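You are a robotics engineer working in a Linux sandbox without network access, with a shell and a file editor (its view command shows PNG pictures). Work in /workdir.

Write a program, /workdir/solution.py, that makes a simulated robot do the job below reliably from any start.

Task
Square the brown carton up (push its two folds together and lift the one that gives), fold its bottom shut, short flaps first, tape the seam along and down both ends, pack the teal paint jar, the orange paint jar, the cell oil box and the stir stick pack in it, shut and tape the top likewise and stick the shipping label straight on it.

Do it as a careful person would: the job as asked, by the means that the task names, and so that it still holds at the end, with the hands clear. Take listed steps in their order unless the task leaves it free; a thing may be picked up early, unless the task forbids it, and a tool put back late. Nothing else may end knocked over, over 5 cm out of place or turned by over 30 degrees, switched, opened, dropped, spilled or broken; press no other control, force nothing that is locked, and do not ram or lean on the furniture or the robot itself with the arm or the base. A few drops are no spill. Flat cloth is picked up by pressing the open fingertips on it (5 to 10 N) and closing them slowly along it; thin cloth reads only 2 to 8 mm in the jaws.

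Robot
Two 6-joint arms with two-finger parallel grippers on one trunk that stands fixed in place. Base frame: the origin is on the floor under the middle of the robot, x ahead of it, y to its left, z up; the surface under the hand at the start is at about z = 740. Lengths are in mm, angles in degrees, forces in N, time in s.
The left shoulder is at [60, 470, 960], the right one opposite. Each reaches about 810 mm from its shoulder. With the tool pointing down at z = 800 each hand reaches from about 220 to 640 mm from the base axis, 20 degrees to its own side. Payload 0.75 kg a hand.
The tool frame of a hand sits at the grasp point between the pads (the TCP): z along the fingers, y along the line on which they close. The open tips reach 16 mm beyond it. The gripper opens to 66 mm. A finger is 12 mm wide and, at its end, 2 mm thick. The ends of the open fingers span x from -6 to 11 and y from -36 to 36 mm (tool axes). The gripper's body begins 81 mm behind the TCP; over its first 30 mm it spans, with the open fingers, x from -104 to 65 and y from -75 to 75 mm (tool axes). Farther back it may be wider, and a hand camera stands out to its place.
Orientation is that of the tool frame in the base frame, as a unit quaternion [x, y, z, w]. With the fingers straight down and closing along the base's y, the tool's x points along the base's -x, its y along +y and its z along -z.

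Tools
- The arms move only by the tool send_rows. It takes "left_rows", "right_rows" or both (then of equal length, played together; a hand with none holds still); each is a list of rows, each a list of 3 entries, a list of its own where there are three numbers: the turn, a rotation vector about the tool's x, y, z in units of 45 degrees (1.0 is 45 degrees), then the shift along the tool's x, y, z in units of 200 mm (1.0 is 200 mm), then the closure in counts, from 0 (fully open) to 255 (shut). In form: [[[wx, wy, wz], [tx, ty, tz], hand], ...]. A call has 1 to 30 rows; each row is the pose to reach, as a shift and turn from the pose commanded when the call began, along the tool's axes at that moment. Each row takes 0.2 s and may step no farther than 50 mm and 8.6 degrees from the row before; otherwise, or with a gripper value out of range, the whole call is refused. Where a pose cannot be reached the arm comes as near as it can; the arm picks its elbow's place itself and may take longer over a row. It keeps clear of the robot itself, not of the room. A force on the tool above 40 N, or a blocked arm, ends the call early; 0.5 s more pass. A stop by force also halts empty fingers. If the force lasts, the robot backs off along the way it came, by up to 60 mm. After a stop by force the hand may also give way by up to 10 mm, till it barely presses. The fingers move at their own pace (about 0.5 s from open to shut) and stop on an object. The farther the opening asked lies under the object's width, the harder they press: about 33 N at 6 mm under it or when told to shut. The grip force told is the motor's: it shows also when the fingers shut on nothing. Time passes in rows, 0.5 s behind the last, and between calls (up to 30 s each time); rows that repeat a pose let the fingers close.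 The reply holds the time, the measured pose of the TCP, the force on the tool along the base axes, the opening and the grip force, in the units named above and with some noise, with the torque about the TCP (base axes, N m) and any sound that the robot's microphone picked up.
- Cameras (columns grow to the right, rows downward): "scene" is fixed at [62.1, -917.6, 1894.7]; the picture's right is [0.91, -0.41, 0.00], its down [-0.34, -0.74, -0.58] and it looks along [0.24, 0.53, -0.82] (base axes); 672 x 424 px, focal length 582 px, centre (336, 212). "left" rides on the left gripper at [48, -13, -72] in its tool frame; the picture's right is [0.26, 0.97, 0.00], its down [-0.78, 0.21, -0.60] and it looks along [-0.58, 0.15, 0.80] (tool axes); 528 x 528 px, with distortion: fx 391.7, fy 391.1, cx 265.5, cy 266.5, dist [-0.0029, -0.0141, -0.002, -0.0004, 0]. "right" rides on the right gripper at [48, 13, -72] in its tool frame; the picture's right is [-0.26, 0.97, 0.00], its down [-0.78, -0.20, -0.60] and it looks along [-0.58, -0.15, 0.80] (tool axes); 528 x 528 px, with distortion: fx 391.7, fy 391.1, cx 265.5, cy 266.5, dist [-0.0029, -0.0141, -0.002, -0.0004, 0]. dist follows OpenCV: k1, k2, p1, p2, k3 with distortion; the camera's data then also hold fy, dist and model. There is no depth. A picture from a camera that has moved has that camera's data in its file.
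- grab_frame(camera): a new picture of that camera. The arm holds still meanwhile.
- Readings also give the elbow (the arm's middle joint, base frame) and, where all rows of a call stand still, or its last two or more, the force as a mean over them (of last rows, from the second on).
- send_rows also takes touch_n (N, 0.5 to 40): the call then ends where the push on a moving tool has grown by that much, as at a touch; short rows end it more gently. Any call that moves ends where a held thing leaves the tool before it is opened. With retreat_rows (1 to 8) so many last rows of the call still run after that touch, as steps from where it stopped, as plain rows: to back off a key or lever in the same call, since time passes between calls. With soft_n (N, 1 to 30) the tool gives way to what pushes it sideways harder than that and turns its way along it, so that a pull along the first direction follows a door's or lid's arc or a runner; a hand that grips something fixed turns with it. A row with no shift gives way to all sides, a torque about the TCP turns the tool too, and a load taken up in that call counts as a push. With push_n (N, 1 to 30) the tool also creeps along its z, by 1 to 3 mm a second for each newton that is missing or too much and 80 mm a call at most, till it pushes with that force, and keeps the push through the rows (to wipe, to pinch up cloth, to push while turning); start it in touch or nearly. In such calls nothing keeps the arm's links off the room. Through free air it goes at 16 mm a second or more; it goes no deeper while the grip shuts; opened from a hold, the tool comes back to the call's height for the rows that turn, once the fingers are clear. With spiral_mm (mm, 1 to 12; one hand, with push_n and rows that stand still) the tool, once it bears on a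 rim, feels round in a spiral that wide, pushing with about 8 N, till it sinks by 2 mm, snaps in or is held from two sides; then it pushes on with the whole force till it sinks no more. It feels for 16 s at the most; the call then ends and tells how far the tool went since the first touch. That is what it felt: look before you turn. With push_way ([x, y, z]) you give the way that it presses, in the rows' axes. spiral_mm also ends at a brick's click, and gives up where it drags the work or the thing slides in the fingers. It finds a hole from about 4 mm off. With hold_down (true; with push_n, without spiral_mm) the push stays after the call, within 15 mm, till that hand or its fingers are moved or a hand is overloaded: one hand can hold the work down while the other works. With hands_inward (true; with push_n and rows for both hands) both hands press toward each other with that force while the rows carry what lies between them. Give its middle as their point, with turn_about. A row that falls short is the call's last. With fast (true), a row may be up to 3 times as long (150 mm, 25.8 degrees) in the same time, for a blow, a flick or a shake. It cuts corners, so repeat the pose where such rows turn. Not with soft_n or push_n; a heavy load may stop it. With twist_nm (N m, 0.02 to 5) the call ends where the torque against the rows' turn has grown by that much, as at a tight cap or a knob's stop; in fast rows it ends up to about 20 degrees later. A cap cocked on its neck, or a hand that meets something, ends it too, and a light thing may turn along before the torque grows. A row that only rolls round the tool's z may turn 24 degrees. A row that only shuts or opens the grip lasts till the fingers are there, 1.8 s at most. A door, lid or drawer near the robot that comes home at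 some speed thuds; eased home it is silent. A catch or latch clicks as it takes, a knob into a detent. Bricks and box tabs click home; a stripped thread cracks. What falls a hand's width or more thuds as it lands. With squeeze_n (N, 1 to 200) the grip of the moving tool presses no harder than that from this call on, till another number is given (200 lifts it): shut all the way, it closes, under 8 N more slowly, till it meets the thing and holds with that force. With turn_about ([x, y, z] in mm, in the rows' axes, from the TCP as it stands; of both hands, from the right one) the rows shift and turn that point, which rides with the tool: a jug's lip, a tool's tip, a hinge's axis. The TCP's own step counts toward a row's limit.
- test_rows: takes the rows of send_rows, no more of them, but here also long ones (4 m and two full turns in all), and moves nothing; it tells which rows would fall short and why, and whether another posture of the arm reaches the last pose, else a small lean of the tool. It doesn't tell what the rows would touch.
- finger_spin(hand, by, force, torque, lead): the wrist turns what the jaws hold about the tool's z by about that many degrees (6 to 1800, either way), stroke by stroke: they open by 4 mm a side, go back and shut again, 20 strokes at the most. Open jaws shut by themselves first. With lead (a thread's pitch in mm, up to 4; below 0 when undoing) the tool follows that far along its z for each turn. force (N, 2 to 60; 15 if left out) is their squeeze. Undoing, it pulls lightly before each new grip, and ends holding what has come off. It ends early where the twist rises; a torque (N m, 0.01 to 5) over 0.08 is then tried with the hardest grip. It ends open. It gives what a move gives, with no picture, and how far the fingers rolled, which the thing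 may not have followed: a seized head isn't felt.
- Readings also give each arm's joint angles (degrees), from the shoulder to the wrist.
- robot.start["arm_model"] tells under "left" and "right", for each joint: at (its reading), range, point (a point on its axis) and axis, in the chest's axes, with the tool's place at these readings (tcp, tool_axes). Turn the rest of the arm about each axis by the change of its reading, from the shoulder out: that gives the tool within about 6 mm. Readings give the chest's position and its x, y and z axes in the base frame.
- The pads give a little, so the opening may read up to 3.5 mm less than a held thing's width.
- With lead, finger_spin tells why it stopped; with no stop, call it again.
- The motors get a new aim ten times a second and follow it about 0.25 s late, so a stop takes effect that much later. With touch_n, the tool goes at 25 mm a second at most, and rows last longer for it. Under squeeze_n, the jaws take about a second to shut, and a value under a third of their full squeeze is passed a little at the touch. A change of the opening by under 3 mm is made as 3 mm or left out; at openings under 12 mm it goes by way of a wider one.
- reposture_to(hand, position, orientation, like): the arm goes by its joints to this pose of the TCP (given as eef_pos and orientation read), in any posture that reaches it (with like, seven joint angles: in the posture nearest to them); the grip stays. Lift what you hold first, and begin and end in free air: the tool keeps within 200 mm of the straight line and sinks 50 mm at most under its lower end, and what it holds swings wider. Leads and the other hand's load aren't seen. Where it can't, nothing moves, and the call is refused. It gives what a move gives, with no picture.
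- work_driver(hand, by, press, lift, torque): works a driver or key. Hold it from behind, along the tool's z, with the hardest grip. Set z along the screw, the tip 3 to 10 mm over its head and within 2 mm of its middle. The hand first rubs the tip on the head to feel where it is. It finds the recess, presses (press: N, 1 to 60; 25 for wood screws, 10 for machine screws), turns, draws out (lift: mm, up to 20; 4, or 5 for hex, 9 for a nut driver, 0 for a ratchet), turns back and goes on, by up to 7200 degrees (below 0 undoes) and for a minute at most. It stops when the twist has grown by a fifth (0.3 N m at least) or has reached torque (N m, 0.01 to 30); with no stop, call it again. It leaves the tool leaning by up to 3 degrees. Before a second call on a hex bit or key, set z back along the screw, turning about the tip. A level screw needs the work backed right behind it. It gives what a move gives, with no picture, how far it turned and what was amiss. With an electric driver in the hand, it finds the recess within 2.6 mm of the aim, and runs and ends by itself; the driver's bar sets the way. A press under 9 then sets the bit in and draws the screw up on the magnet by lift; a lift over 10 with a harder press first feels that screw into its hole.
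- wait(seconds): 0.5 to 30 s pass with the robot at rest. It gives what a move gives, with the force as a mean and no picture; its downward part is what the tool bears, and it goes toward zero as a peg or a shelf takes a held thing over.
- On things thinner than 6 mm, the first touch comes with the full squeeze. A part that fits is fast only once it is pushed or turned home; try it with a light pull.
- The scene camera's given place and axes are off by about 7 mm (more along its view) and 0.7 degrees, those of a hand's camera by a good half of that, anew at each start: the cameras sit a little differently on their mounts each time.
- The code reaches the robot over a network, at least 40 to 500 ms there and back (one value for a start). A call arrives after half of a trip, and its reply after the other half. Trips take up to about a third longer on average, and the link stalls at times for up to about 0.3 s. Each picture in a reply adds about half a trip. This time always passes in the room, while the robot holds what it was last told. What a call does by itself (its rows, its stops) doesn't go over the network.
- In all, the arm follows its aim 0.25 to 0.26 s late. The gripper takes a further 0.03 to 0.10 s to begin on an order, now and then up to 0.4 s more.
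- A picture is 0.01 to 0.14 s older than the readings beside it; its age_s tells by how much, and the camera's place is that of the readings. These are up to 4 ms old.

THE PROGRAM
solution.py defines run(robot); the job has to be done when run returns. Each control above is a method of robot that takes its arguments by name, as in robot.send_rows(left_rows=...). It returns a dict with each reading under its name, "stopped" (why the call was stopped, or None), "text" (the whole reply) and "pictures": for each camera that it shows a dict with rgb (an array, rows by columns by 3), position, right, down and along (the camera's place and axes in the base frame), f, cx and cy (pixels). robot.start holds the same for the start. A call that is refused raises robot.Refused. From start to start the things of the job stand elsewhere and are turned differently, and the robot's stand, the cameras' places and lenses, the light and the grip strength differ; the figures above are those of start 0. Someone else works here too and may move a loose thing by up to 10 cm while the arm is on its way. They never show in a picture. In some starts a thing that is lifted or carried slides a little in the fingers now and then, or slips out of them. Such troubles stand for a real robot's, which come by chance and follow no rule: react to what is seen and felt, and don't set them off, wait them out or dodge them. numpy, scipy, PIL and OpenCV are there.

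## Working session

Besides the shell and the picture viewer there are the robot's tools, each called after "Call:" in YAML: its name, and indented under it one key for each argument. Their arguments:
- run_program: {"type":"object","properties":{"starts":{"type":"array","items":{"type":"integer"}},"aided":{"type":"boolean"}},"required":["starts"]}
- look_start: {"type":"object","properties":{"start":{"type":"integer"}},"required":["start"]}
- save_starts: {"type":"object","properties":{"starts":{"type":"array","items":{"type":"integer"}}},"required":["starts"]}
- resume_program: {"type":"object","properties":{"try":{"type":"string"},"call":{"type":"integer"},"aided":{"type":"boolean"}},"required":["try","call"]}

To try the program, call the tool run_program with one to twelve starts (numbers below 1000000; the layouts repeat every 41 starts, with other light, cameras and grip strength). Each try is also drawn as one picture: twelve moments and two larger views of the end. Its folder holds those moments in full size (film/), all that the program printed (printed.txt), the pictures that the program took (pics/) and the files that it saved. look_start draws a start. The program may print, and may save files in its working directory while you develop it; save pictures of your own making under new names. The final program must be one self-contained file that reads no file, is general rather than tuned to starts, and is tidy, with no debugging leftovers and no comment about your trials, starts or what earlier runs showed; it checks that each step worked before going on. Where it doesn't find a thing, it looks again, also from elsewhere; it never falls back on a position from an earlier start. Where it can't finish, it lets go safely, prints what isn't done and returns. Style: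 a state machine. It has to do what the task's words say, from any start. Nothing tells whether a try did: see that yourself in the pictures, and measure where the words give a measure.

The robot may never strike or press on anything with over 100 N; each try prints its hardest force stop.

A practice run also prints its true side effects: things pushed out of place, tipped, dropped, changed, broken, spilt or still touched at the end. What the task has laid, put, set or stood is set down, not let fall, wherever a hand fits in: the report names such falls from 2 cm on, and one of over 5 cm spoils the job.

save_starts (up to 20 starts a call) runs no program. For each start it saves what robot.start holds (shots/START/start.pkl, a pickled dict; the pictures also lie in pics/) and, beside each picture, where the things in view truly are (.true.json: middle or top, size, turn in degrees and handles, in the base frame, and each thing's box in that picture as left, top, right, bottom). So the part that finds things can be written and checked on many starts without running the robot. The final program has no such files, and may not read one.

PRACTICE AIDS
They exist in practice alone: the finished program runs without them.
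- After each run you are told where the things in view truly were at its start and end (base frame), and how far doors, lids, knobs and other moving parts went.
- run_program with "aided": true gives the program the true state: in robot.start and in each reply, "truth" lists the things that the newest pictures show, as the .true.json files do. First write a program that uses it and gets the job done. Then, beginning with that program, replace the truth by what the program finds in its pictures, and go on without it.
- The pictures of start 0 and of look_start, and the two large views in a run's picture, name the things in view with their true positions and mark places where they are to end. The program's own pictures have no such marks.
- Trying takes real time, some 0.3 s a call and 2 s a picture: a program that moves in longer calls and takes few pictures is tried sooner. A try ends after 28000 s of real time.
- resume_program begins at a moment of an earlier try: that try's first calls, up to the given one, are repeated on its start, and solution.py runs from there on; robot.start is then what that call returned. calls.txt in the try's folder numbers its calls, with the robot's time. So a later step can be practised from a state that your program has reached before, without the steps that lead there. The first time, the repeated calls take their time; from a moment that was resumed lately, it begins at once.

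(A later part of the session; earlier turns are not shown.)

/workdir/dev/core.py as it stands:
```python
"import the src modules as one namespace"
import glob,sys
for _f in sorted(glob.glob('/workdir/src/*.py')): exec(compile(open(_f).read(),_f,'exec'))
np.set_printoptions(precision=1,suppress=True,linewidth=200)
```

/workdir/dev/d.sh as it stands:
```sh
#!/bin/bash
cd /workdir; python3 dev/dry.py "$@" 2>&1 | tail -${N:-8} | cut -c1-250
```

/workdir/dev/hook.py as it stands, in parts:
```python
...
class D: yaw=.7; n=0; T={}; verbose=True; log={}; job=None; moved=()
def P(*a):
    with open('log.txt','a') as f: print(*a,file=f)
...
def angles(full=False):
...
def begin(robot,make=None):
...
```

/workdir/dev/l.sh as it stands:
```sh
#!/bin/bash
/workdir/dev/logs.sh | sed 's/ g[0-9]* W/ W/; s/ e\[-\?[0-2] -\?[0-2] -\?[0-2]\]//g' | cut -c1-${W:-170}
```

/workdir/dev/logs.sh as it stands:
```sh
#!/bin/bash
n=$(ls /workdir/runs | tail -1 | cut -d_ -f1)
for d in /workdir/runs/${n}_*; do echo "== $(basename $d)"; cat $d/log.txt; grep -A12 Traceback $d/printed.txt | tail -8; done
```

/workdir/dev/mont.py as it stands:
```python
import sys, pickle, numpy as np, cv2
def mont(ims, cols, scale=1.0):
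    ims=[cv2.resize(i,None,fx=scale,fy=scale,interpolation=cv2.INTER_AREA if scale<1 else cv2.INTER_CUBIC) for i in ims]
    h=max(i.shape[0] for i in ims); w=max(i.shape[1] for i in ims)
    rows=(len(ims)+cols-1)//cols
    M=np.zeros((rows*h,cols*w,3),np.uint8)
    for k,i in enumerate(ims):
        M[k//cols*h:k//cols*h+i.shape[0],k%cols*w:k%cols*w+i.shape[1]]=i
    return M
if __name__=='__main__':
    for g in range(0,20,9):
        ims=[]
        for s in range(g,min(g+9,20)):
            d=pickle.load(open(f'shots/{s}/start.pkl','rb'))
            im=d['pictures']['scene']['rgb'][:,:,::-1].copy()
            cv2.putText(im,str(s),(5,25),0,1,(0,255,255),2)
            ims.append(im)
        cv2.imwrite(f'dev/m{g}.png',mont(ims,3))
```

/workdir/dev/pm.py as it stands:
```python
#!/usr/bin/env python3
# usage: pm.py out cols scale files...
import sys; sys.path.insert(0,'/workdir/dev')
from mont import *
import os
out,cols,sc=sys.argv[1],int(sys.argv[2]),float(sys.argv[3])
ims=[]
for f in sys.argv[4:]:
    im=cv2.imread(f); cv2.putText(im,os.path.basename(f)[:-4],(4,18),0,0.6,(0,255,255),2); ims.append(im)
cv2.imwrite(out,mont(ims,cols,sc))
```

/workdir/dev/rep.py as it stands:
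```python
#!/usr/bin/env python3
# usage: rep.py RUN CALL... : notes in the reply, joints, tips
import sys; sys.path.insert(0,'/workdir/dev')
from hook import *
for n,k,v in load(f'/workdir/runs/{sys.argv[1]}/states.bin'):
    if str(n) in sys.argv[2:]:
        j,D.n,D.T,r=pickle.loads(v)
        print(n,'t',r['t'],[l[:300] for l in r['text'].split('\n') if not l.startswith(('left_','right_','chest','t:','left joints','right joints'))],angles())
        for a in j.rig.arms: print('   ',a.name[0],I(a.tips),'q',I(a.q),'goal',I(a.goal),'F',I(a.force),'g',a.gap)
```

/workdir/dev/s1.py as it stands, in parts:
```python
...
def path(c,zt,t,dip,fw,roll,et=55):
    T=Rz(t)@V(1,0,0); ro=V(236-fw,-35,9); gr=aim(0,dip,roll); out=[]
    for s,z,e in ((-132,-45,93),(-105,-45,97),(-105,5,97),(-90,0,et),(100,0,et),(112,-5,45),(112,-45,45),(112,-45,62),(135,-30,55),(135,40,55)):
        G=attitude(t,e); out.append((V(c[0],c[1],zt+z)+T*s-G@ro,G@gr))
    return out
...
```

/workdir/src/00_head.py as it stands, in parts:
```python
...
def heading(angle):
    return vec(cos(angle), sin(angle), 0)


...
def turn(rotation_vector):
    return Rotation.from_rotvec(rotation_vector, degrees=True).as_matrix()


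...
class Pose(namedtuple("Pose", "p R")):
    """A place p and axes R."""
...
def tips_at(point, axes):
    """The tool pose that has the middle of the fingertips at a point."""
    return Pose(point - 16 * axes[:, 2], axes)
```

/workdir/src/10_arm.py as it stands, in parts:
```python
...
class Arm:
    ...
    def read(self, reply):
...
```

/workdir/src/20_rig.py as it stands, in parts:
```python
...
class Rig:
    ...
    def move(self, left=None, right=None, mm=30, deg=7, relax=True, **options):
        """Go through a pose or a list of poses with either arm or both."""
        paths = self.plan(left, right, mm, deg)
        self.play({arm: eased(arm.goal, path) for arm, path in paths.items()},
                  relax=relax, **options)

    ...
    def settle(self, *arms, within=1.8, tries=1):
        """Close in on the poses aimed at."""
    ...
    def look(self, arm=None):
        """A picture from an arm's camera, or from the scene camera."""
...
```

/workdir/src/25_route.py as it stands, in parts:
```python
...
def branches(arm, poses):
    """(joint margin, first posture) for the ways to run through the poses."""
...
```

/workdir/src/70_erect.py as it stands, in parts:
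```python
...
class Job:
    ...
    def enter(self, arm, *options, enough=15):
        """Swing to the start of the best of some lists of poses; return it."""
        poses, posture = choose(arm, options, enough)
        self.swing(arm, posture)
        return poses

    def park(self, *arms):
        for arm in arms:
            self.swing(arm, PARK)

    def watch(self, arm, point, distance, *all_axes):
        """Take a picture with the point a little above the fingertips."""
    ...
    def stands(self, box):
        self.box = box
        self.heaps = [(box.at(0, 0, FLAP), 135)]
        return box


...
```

Call:
resume_program:
  try: "074_start7"
  call: 222
  aided: true

```text
start 7: the program ran to its end; ended at 551 s after 56 calls; force stops 1, the hardest at 40 N; side effects: none; picture: runs/077_start7/film.png
truly, at the start (base frame, mm): brown carton middle [393.0, -88.0, 742.0], turned -87.0 degrees; teal paint jar middle [440.0, 258.0, 769.0], turned -91.0 degrees; brown carton inside top [349.0, -90.0, 818.0], turned -87.0 degrees; orange paint jar middle [438.0, 158.0, 769.0], turned -91.0 degrees; cell oil box middle [341.0, 275.0, 766.0], turned -91.0 degrees; stir stick pack middle [339.0, 172.0, 761.0], turned -91.0 degrees; shipping label middle [576.0, 122.0, 815.0], turned -91.0 degrees; order board middle [384.0, 209.0, 744.0], turned -91.0 degrees; brown carton left bottom flap middle [307.0, -62.0, 748.0], turned to 0.0 degrees (shut 90.0, open 0.0); brown carton front bottom flap middle [305.0, -92.0, 742.0], turned to 0.0 degrees (shut 90.0, open 0.0); brown carton left wall middle [392.0, -58.0, 748.0], turned to 2.0 degrees (shut 90.0, open 0.0); brown carton back bottom flap middle [312.0, -242.0, 751.0], turned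 to 0.0 degrees (shut 90.0, open 0.0); brown carton back wall middle [401.0, -238.0, 751.0], turned to 178.0 degrees (shut 90.0, open 0.0); brown carton left top flap middle [477.0, -53.0, 748.0], turned to 0.0 degrees (shut 90.0, open 0.0); brown carton front top flap middle [482.0, -83.0, 742.0], turned to 0.0 degrees (shut 90.0, open 0.0); brown carton right bottom flap middle [318.0, -272.0, 744.0], turned to -0.0 degrees (shut 90.0, open 0.0)
truly, at the end (base frame, mm): brown carton middle [369.0, -233.0, 866.0], turned -47.0 degrees; teal paint jar middle [440.0, 258.0, 769.0], turned -91.0 degrees; brown carton inside top [426.0, -181.0, 911.0], turned -47.0 degrees; orange paint jar middle [438.0, 158.0, 769.0], turned -91.0 degrees; shipping label middle [576.0, 122.0, 815.0], turned -91.0 degrees; brown carton left bottom flap middle [379.0, -130.0, 912.0], turned to 92.6 degrees (shut 90.0, open 0.0); brown carton left wall middle [354.0, -102.0, 866.0], turned to 90.0 degrees (shut 90.0, open 0.0); brown carton front bottom flap middle [397.0, -207.0, 917.0], turned to 90.4 degrees (shut 90.0, open 0.0); brown carton front top flap middle [369.0, -233.0, 778.0], turned to 0.2 degrees (shut 90.0, open 0.0); brown carton back bottom flap middle [454.0, -155.0, 917.0], turned to 90.4 degrees (shut 90.0, open 0.0); brown carton back wall middle [482.0, -129.0, 866.0], turned to 90.0 degrees (shut 90.0, open 0.0); brown carton right wall middle [498.0, -260.0, 866.0], turned to 90.0 degrees (shut 90.0, open 0.0); brown carton right bottom flap middle [472.0, -232.0, 912.0], turned to 91.6 degrees (shut 90.0, open 0.0); brown carton right top flap middle [498.0, -260.0, 782.0], turned to -0.0 degrees (shut 90.0, open 0.0); red tape gun middle [455.0, -571.0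, 777.0], turned -2.0 degrees; tape gun board middle [452.0, -590.0, 744.0], turned -104.0 degrees
truly, parts that move: brown carton left bottom flap turns from 90 (shut) to 0 (open) degrees: 0 at the start, 0 to 92.9 on the way, 92.6 at the end; brown carton front bottom flap turns from 90 (shut) to 0 (open) degrees: 0 at the start, 0 to 90.5 on the way, 90.4 at the end; brown carton left wall turns from 90 (shut) to 0 (open) degrees: 2 at the start, 2 to 90.1 on the way, 90 at the end; brown carton back bottom flap turns from 90 (shut) to 0 (open) degrees: 0 at the start, 0 to 90.5 on the way, 90.4 at the end; brown carton back wall turns from 90 (shut) to 0 (open) degrees: 178 at the start, 89.9 to 178 on the way, 90 at the end; brown carton left top flap turns from 90 (shut) to 0 (open) degrees: 0 at the start, 0 to 0 on the way, 0 at the end; brown carton front top flap turns from 90 (shut) to 0 (open) degrees: 0 at the start, 0 to 0.9 on the way, 0.2 at the end; brown carton right bottom flap turns from 90 (shut) to 0 (open) degrees: -0 at the start, -0 to 92.5 on the way, 91.6 at the end
```

```bash
cd /workdir && cat > dev/g.sh <<'E'
#!/bin/bash
W=300 /workdir/dev/l.sh | sed 's/bite\[[^]]*\] //; s/W90 //; s/B:9.,9.,90,90//; s/turn.[^ ]* */t/; s/np.float64//g' | tr '\n' '|' | sed 's/|    heard [0-9]* / HEARD /g' | tr '|' '\n'
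E
chmod +x dev/g.sh; dev/g.sh | sed 's/in.384 -114 911 -33.//'
```

```text
== 077_start7
resumed from /workdir/runs/074_start7/states.bin 222 dist 0.4
#224  roller[-163 -2 7] e90 t0.6] F[-5 6 -4] g21.8 r e[-1 -1 -3]  
#225  roller[-135 -2 -55] e92 t0.9] F[-10 12 -1] g21.8 r  
#226  roller[-133 -2 -53] e93 t0.5] F[-2 4 -8] g21.8 r  
#227  roller[-122 -2 -53] e92 t1.2] F[-10 11 -1] g21.8 r e[-3 0 0]   HEARD rip
#228  roller[-119 -4 -54] e92 t6.4] F[3 -9 -8] g23.0 r  
#229  roller[-121 -4 -42] e92 t6.9] F[1 -6 -10] g23.0 r e[-2 -1 -5]   HEARD rip
#230  roller[-118 -4 -23] e93 t6.6] F[1 -7 -10] g23.0 r e[-3 -2 -4]  in[383 -113 912 -33] HEARD rip
#231  roller[-119 -3 -5] e91 t6.6] F[-6 2 -9] g23.0 r  in[383 -113 912 -33]
#232  roller[-90 1 11] e92 t0.6] F[-7 10 1] g22.0 r e[9 2 4]  
#233  roller[-93 0 11] e83 t0.5] F[-6 12 2] g21.8 r e[5 1 -1]  
#234  roller[-95 -2 10] e75 t0.7] F[-4 9 5] g21.8 r   HEARD rip
#235  roller[-83 -2 11] e70 t1.2] F[-3 10 4] g21.8 r e[-2 -1 3]   HEARD rip
#236  roller[-54 -1 10] e66 t1. ] F[-1 8 5] g21.8 r e[-1 -2 3]  
#237  roller[-55 -3 10] e66 t1.3] F[-2 7 5] g21.8 l   HEARD rip
#238  roller[-53 -4 10] e66 t0.8] F[-1 8 5] g21.8 l e[-1 0 3]   HEARD rip
#239  roller[-30 -4 11] e65 t1.3] F[-2 1 4] g21.8 r e[-3 -2 2]   HEARD rip
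#240  roller[4 1 11] e63 t2. ] F[-2 -5 1] g21.8 r e[-3 2 1]   HEARD rip
#241  roller[41 0 10] e61 t2.1] F[-3 -8 1] g22.0 r   HEARD rip
#242  roller[72 0 10] e58 t2.2] F[-3 -7 -2] g22.0 r   HEARD rip
#243  roller[93 -1 10] e53 t2.3] F[-5 -9 -1] g22.0 r  
#244  roller[123 -3 1] e55 t0.7] F[-6 -9 -8] g21.8 r e[4 -2 -4]  
#245  roller[126 -4 2] e52 t0.7] F[-7 -9 -7] g21.8 r  
#246  roller[120 -2 -10] e50 t1. ] F[0 0 0] g21.8 r  
#247  roller[120 -2 -20] e48 t-1.8] F[0 -1 -3] g22.0 r  
#248  roller[120 0 -31] e45 t-3.7] F[3 0 -1] g22.5 r e[4 0 0]  
#249  roller[120 1 -45] e42 t-4.6] F[3 1 0] g22.8 r e[3 -1 1]  
#250  roller[120 -1 -63] e43 t-5.1] F[5 1 0] g22.8 r e[3 -1 1]   HEARD snap
#251  roller[121 2 -63] e51 t0.2 -4.9] F[13 11 -4] g23.0 r e[5 -1 0]  
#252  roller[-40 0 58] e70 t-5.1] F[1 5 -2] g23.0 r e[2 0 -4]  
#253  roller[-41 -2 59] e70 t-4.8] F[1 3 -3] g23.0 l e[1 1 -3]  
[(461.9419506724318), (-565.3986506960806), (777.0)] -1.3
   box [384 -114 911] seam 147 W 90 age 0
flip 262
#264 l [279 -46 946] F[1 -4 -4]  
#265 r [492 -186 948] F[-16 -8 -4]  
#266 l [277 -44 882] F[0 -2 3] g66 r [492 -185 883] F[4 2 2]  
#267 r [491 -185 879] F[-3 -2 1]  
#268 l [286 -51 881] e[-3 0 0] F[-4 9 0] g66 r [482 -181 880] e[2 -4 0] F[18 6 0]  in[382 -113 911 -33]
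#269 l [286 -51 881] e[-3 0 0] F[-9 13 0] g66 r [481 -180 881] e[2 -3 0] F[9 -3 -3]  in[382 -112 911 -33]
#270 l [308 -46 922] e[19 6 1] F[-1 -1 -6] g66 r [461 -154 922] e[-19 23 1] F[2 2 -4]  in[377 -105 911 -32]
#271 l [309 -47 919] e[2 -5 11] F[3 -10 1] g66 r [433 -201 921] e[-10 22 13] F[11 3 7]  in[363 -129 911 -44]
#272 l [323 -50 939] e[-4 -4 4] F[-1 -2 2] g66 r [392 -239 936] e[-11 15 1] F[10 1 -4]  in[361 -132 911 -48]
#273 l [342 -51 937] e[-14 -9 2] F[-5 6 4] g66 r [366 -247 933] e[-8 11 -2] F[2 1 3]  in[361 -132 911 -48]
#275 l [344 -52 939] e[-11 -10 4] F[2 0 1] g66 r [365 -248 932] e[-10 10 -3] F[2 0 -1]  in[415 -150 911 -46]
    STOPPED 276 stopped in row 14 (left hand): the force on the tool passed its limit at 40 N (the readings are from
#278 l [346 -127 921] F[4 -6 0] g66 r [360 -316 833] F[5 0 -3]  in[428 -176 911 -46]
FAILED 278 Stopped('stopped in row 14 (left hand): the force on the tool passed its limit at 40 N (the readings are from after the stop); the commanded pose is now the measured one') [('exp.py', 6), ('76_pack.py', 42), ('76_pack.py', 21), ('20_rig.py', 89), ('20_rig.py', 71)]
```

```bash
cd /workdir && ls runs/077_start7/film; sed -n '266,272p' runs/077_start7/calls.txt; python3 - <<'E'
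import cv2,glob,numpy as np
fs=sorted(glob.glob('/workdir/runs/077_start7/film/*.png'))
print(cv2.imread(fs[0]).shape)
E
python3 dev/rep.py 077_start7 269 270 2>&1 | cut -c1-600
```

```text
00_425s.png
01_427s.png
02_427s.png
03_453s.png
04_483s.png
05_483s.png
06_485s.png
07_485s.png
08_504s.png
09_531s.png
10_531s.png
11_551s.png
266 522.1 s send_rows
267 523.2 s send_rows
268 525.1 s send_rows
269 526.4 s send_rows
270 528.5 s send_rows
271 531.4 s send_rows
272 534.3 s send_rows
(400, 640, 3)
269 t 526.4 [] W90 B:92,92,90,90
    l [286 -51 881] q [71 35 72 166 -58 43] goal [71 35 72 166 -58 44] F [-9 13 0] g 66.0
    r [481 -180 881] q [27 43 58 17 89 59] goal [28 43 57 17 90 59] F [9 -3 -3] g 66.0
270 t 528.5 [] W90 B:92,92,90,90
    l [308 -46 922] q [69 33 67 166 -64 42] goal [71 33 67 167 -64 42] F [-1 -1 -6] g 66.0
    r [461 -154 922] q [31 42 53 18 96 61] goal [28 42 52 17 96 61] F [2 2 -4] g 66.0
```

```bash
cd /workdir && python3 dev/pm.py dev/a.png 2 1 runs/077_start7/film/09_531s.png runs/077_start7/film/11_551s.png
```

```text
(no output)
```

View /workdir/dev/a.png

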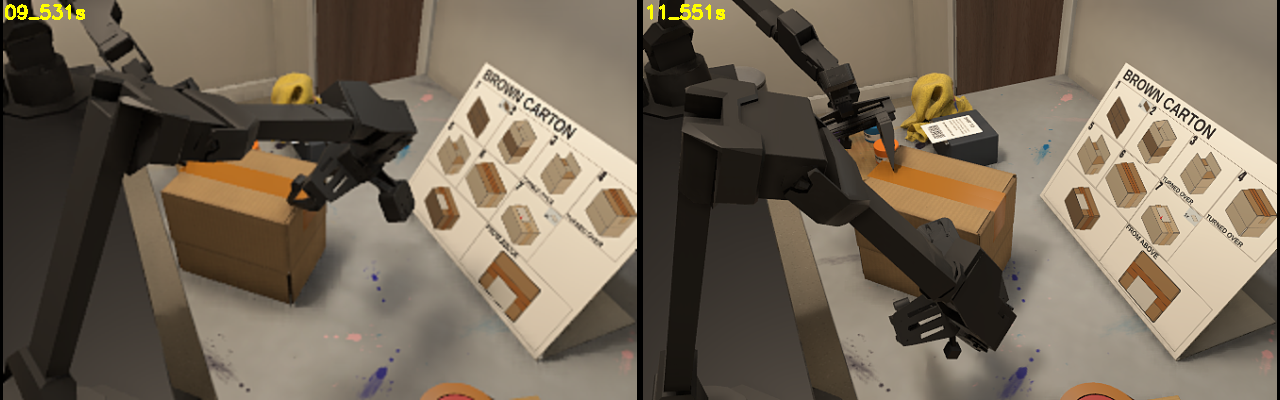

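```bash
cd /workdir && cat > /tmp/t.py <<'E'
import sys; sys.path.insert(0,'/workdir/dev')
from hook import *
L,R=Arm('left'),Arm('right')
def hand(side,cone,flip,centre, seam, dip, roll=0, out=0):
        along = heading(seam)
        return tips_at(centre + side * (HALF_LONG + 6 * abs(sin(dip)) + out)* along, turn((roll+cone) * along) @ aim(seam + 90 + 90 * side, dip, flip))
for arm,side in ((L,1),(R,-1)):
 for sg in (1,-1):
  for cone in (0,-20,-40,-60,20,40):
   for flip in (0,180):
    res=[]
    for x,y,az in ((350,-120,150),(384,-114,147),(420,-120,152)):
      start=vec(x,y,871); end=vec(x-20,-215,788); high=vec(max(x-10,370),-150,930)
      keys=[(start+70*UP,az,45,0,14),(start,az,45,0,14),(start+40*UP,az,45),((start+high)/2,az-20,35),(high,110,20),(high,95,0)]+[(high,95,0,sg*r) for r in (45,90,135,180)]+[(end+60*UP,95,-38,sg*180),(end,95,-38,sg*180),(end+150*UP,95,-38,sg*180,60)]
      ps=[hand(side,cone,flip,*k) for k in keys]; res.append(max([int(m) for m,q in branches(arm,ps)] or [-1]))
    if min(res)>0: print(arm.name,sg,cone,flip,res)
E
python3 /tmp/t.py
```

```text
left 1 -60 0 [5, 13, 5]
left -1 0 0 [17, 15, 14]
left -1 -60 180 [5, 13, 5]
left -1 20 0 [12, 8, 8]
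left -1 40 0 [11, 6, 2]
right 1 -60 0 [9, 9, 8]
right 1 -60 180 [20, 22, 11]
```

```bash
cd /workdir && cat > /tmp/t.py <<'E'
import sys,itertools; sys.path.insert(0,'/workdir/dev')
from hook import *
from multiprocessing import Pool
L,R=Arm('left'),Arm('right')
def hand(side,cone,flip,centre, seam, dip, roll=0, out=0):
        along = heading(seam)
        return tips_at(centre + side * (HALF_LONG + 6 * abs(sin(dip)) + out)* along, turn((roll+cone) * along) @ aim(seam + 90 + 90 * side, dip, flip))
def ev(a):
  sg,hy,haz,mode=a; best=[]
  for arm,side in ((L,1),(R,-1)):
   opts=[]
   for cone in (0,-20,-35,-50,20):
    for flip in (0,180):
     res=[]
     for x,y,az in ((350,-120,150),(384,-114,147),(420,-120,152)):
      start=vec(x,y,871); end=vec(x-20,-215,788); high=vec(max(x-10,370),hy,930)
      dips={0:(0,0,0,0,0),1:(40,20,0,-20,-38),2:(20,10,0,-10,-20)}[mode]
      keys=[(start+70*UP,az,45,0,14),(start,az,45,0,14),(start+40*UP,az,45)]+[(high,haz,d,sg*r) for r,d in zip((0,45,90,135,180),dips)]+[(end+60*UP,95,-38,sg*180),(end,95,-38,sg*180),(end+150*UP,95,-38,sg*180,60)]
      ps=[hand(side,cone,flip,*k) for k in keys]; res.append(max([int(m) for m,q in branches(arm,ps)] or [-1]))
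      if res[-1]<0: break
     opts.append((min(res),cone,flip))
   best.append(sorted(opts,reverse=True)[:2])
  return min(best[0][0][0],best[1][0][0]),a,best
for r in sorted(Pool().map(ev,list(itertools.product((1,-1),(-100,-170),(95,115,135),(0,1,2)))),reverse=True)[:8]: print(r)
E
nproc; time python3 /tmp/t.py
```

```text
2
(5, (1, -100, 115, 1), [[(11, -50, 0), (-1, 20, 180)], [(5, -35, 0), (-1, 20, 180)]])
(4, (1, -100, 95, 2), [[(11, -50, 0), (-1, 20, 180)], [(4, -50, 180), (4, -50, 0)]])
(4, (1, -100, 95, 1), [[(11, 0, 0), (11, -50, 0)], [(4, -35, 0), (4, -50, 180)]])
(4, (1, -100, 95, 0), [[(11, -50, 0), (-1, 20, 180)], [(4, -50, 180), (4, -50, 0)]])
(4, (1, -170, 115, 1), [[(11, -50, 0), (-1, 20, 180)], [(4, -35, 0), (-1, 20, 180)]])
(4, (1, -170, 95, 2), [[(11, -50, 0), (-1, 20, 180)], [(4, -50, 180), (4, -50, 0)]])
(4, (1, -170, 95, 1), [[(15, 0, 0), (11, -50, 0)], [(4, -50, 180), (4, -50, 0)]])
(4, (1, -170, 95, 0), [[(9, -50, 0), (-1, 20, 180)], [(4, -50, 180), (4, -50, 0)]])
real	0m5.351s
user	0m8.785s
sys	0m0.085s
```

```bash
cd /workdir && python3 - <<'E'
s=open('/tmp/t.py').read()
s=s.replace("keys=[(start+70*UP,az,45,0,14),(start,az,45,0,14),(start+40*UP,az,45)]","keys=[(start+70*UP,az,68,0,14),(start,az,68,0,14),(vec(*high[:2],871),haz,42),(high,haz,42)]").replace("(0,-20,-35,-50,20)","(0,-20)").replace("(-100,-170),(95,115,135)","(-120,-170),(95,110,125)")
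open('/tmp/t.py','w').write(s)
E
python3 /tmp/t.py
```

```text
(16, (1, -120, 95, 1), [[(16, 0, 0), (-1, 0, 180)], [(16, -20, 0), (11, -20, 180)]])
(14, (1, -170, 95, 1), [[(16, 0, 0), (-1, 0, 180)], [(14, -20, 0), (7, -20, 180)]])
(10, (1, -120, 95, 2), [[(16, 0, 0), (-1, 0, 180)], [(10, -20, 180), (10, -20, 0)]])
(9, (1, -170, 95, 2), [[(16, 0, 0), (-1, 0, 180)], [(9, -20, 0), (7, -20, 180)]])
(0, (1, -120, 110, 0), [[(0, 0, 0), (-1, 0, 180)], [(11, -20, 0), (1, -20, 180)]])
(0, (1, -120, 95, 0), [[(16, 0, 0), (-1, 0, 180)], [(0, -20, 180), (0, -20, 0)]])
(-1, (1, -120, 125, 2), [[(-1, 0, 180), (-1, 0, 0)], [(9, -20, 0), (-1, 0, 180)]])
(-1, (1, -120, 125, 1), [[(-1, 0, 180), (-1, 0, 0)], [(8, -20, 0), (-1, 0, 180)]])
```

```bash
cd /workdir && cat > src/76_pack.py <<'E'
# ---------------------------------------------------------------- packing

def turn_over(job, place):
    """Lift the carton between the open jaws of both hands, which press on its
    end walls, roll it over and stand it on a place."""
    rig, left, right, box = job.rig, job.left, job.right, job.box
    depth, seam = 52, place.seam
    start = box.at(0, 0, -depth)
    turned = vec(max(place.centre[0] + 10, 370), -130, start[2])
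    high = turned + 55 * UP
    end = vec(*place.centre[:2], TABLE + depth)

    def hands(centre, seam, dip, roll=0, out=0):
        along = heading(seam)
        reach = HALF_LONG + 6 * abs(sin(dip)) + out
        return (tips_at(centre + reach * along,
                        turn(roll * along) @ aim(seam + 180, dip)),
                tips_at(centre - reach * along,
                        turn((roll - 20) * along) @ aim(seam, dip)))

    def both(*keys):
        return list(map(list, zip(*[hands(*key) for key in keys])))

    def squeeze(*keys, force=8, **options):
        inward = force * heading(keys[-1][1])
        rig.move(*both(*keys), relax=False,
                 push={left: -inward, right: inward}, **options)

    entry = [(start + up * UP, box.seam, 66, 0, 14) for up in (80, 0)]
    dragging = [(start + share * (turned - start),
                 box.seam + share * (seam - box.seam), 66 - 24 * share)
                for share in (.33, .67, 1)]
    rolling_over = [(high, seam, 40 - 80 * roll / 180, roll)
                    for roll in range(0, 181, 30)]
    landing = [(end + up * UP, seam, -48, 180) for up in (70, 12, -2)]
    left.grip = right.grip = OPEN
    job.heaps = [(box.centre, 120)]
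    for arm, poses in zip(rig.arms, both(*entry, *dragging, *rolling_over,
                                         *landing)):
        job.enter(arm, poses)
    rig.move(*both(entry[1]), mm=20)
    rig.settle(left, right)
    squeeze((start, box.seam, 66), force=4, mm=5)
    for key in dragging:
        squeeze(key, force=6, mm=12, deg=4)
    squeeze(dragging[-1])
    squeeze(rolling_over[0], mm=10)
    squeeze(*rolling_over[1:4], deg=5)
    squeeze(*rolling_over[4:], deg=5)
    squeeze(*landing[:2], mm=12, deg=4)
    squeeze(landing[2], mm=4)
    rig.move(*both((end, seam, -48, 180, 12)), mm=5)
    rig.move(*both((end + 150 * UP, seam, -48, 180, 30)))
    job.stands(place)


E
cat > dev/exp.py <<'E'
from hook import *
def run(robot):
    j=begin(robot); rig=j.rig; L,R=rig.arms; D.inside=True
    core.see_box(j); turn_over(j,Box(355,-215,95,ON_BOTTOM)); rig.look(); P(angles(1))
    j.park(L)
    for roll in (90,0):
        j.enter(R,[Pose(vec(400,-20,1050),aim(90,90,roll))]); 
        j.watch(L,vec(400,-20,1130),330,*[aim(az,dip,r) for az in (-80,-60) for dip,r in ((30,0),(-25,180),(-10,180))])
E
sed -n '258,262p' runs/077_start7/calls.txt; dev/d.sh 077_start7 260
```

```text
258 499.6 s send_rows
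259 501.3 s send_rows
260 503.8 s send_rows
261 503.9 s grab_frame
262 504.2 s grab_frame
FAILED 281 Trouble("out of the right arm's reach") [('exp.py', 7), ('70_erect.py', 23), ('25_route.py', 41)]
dry end 281
```

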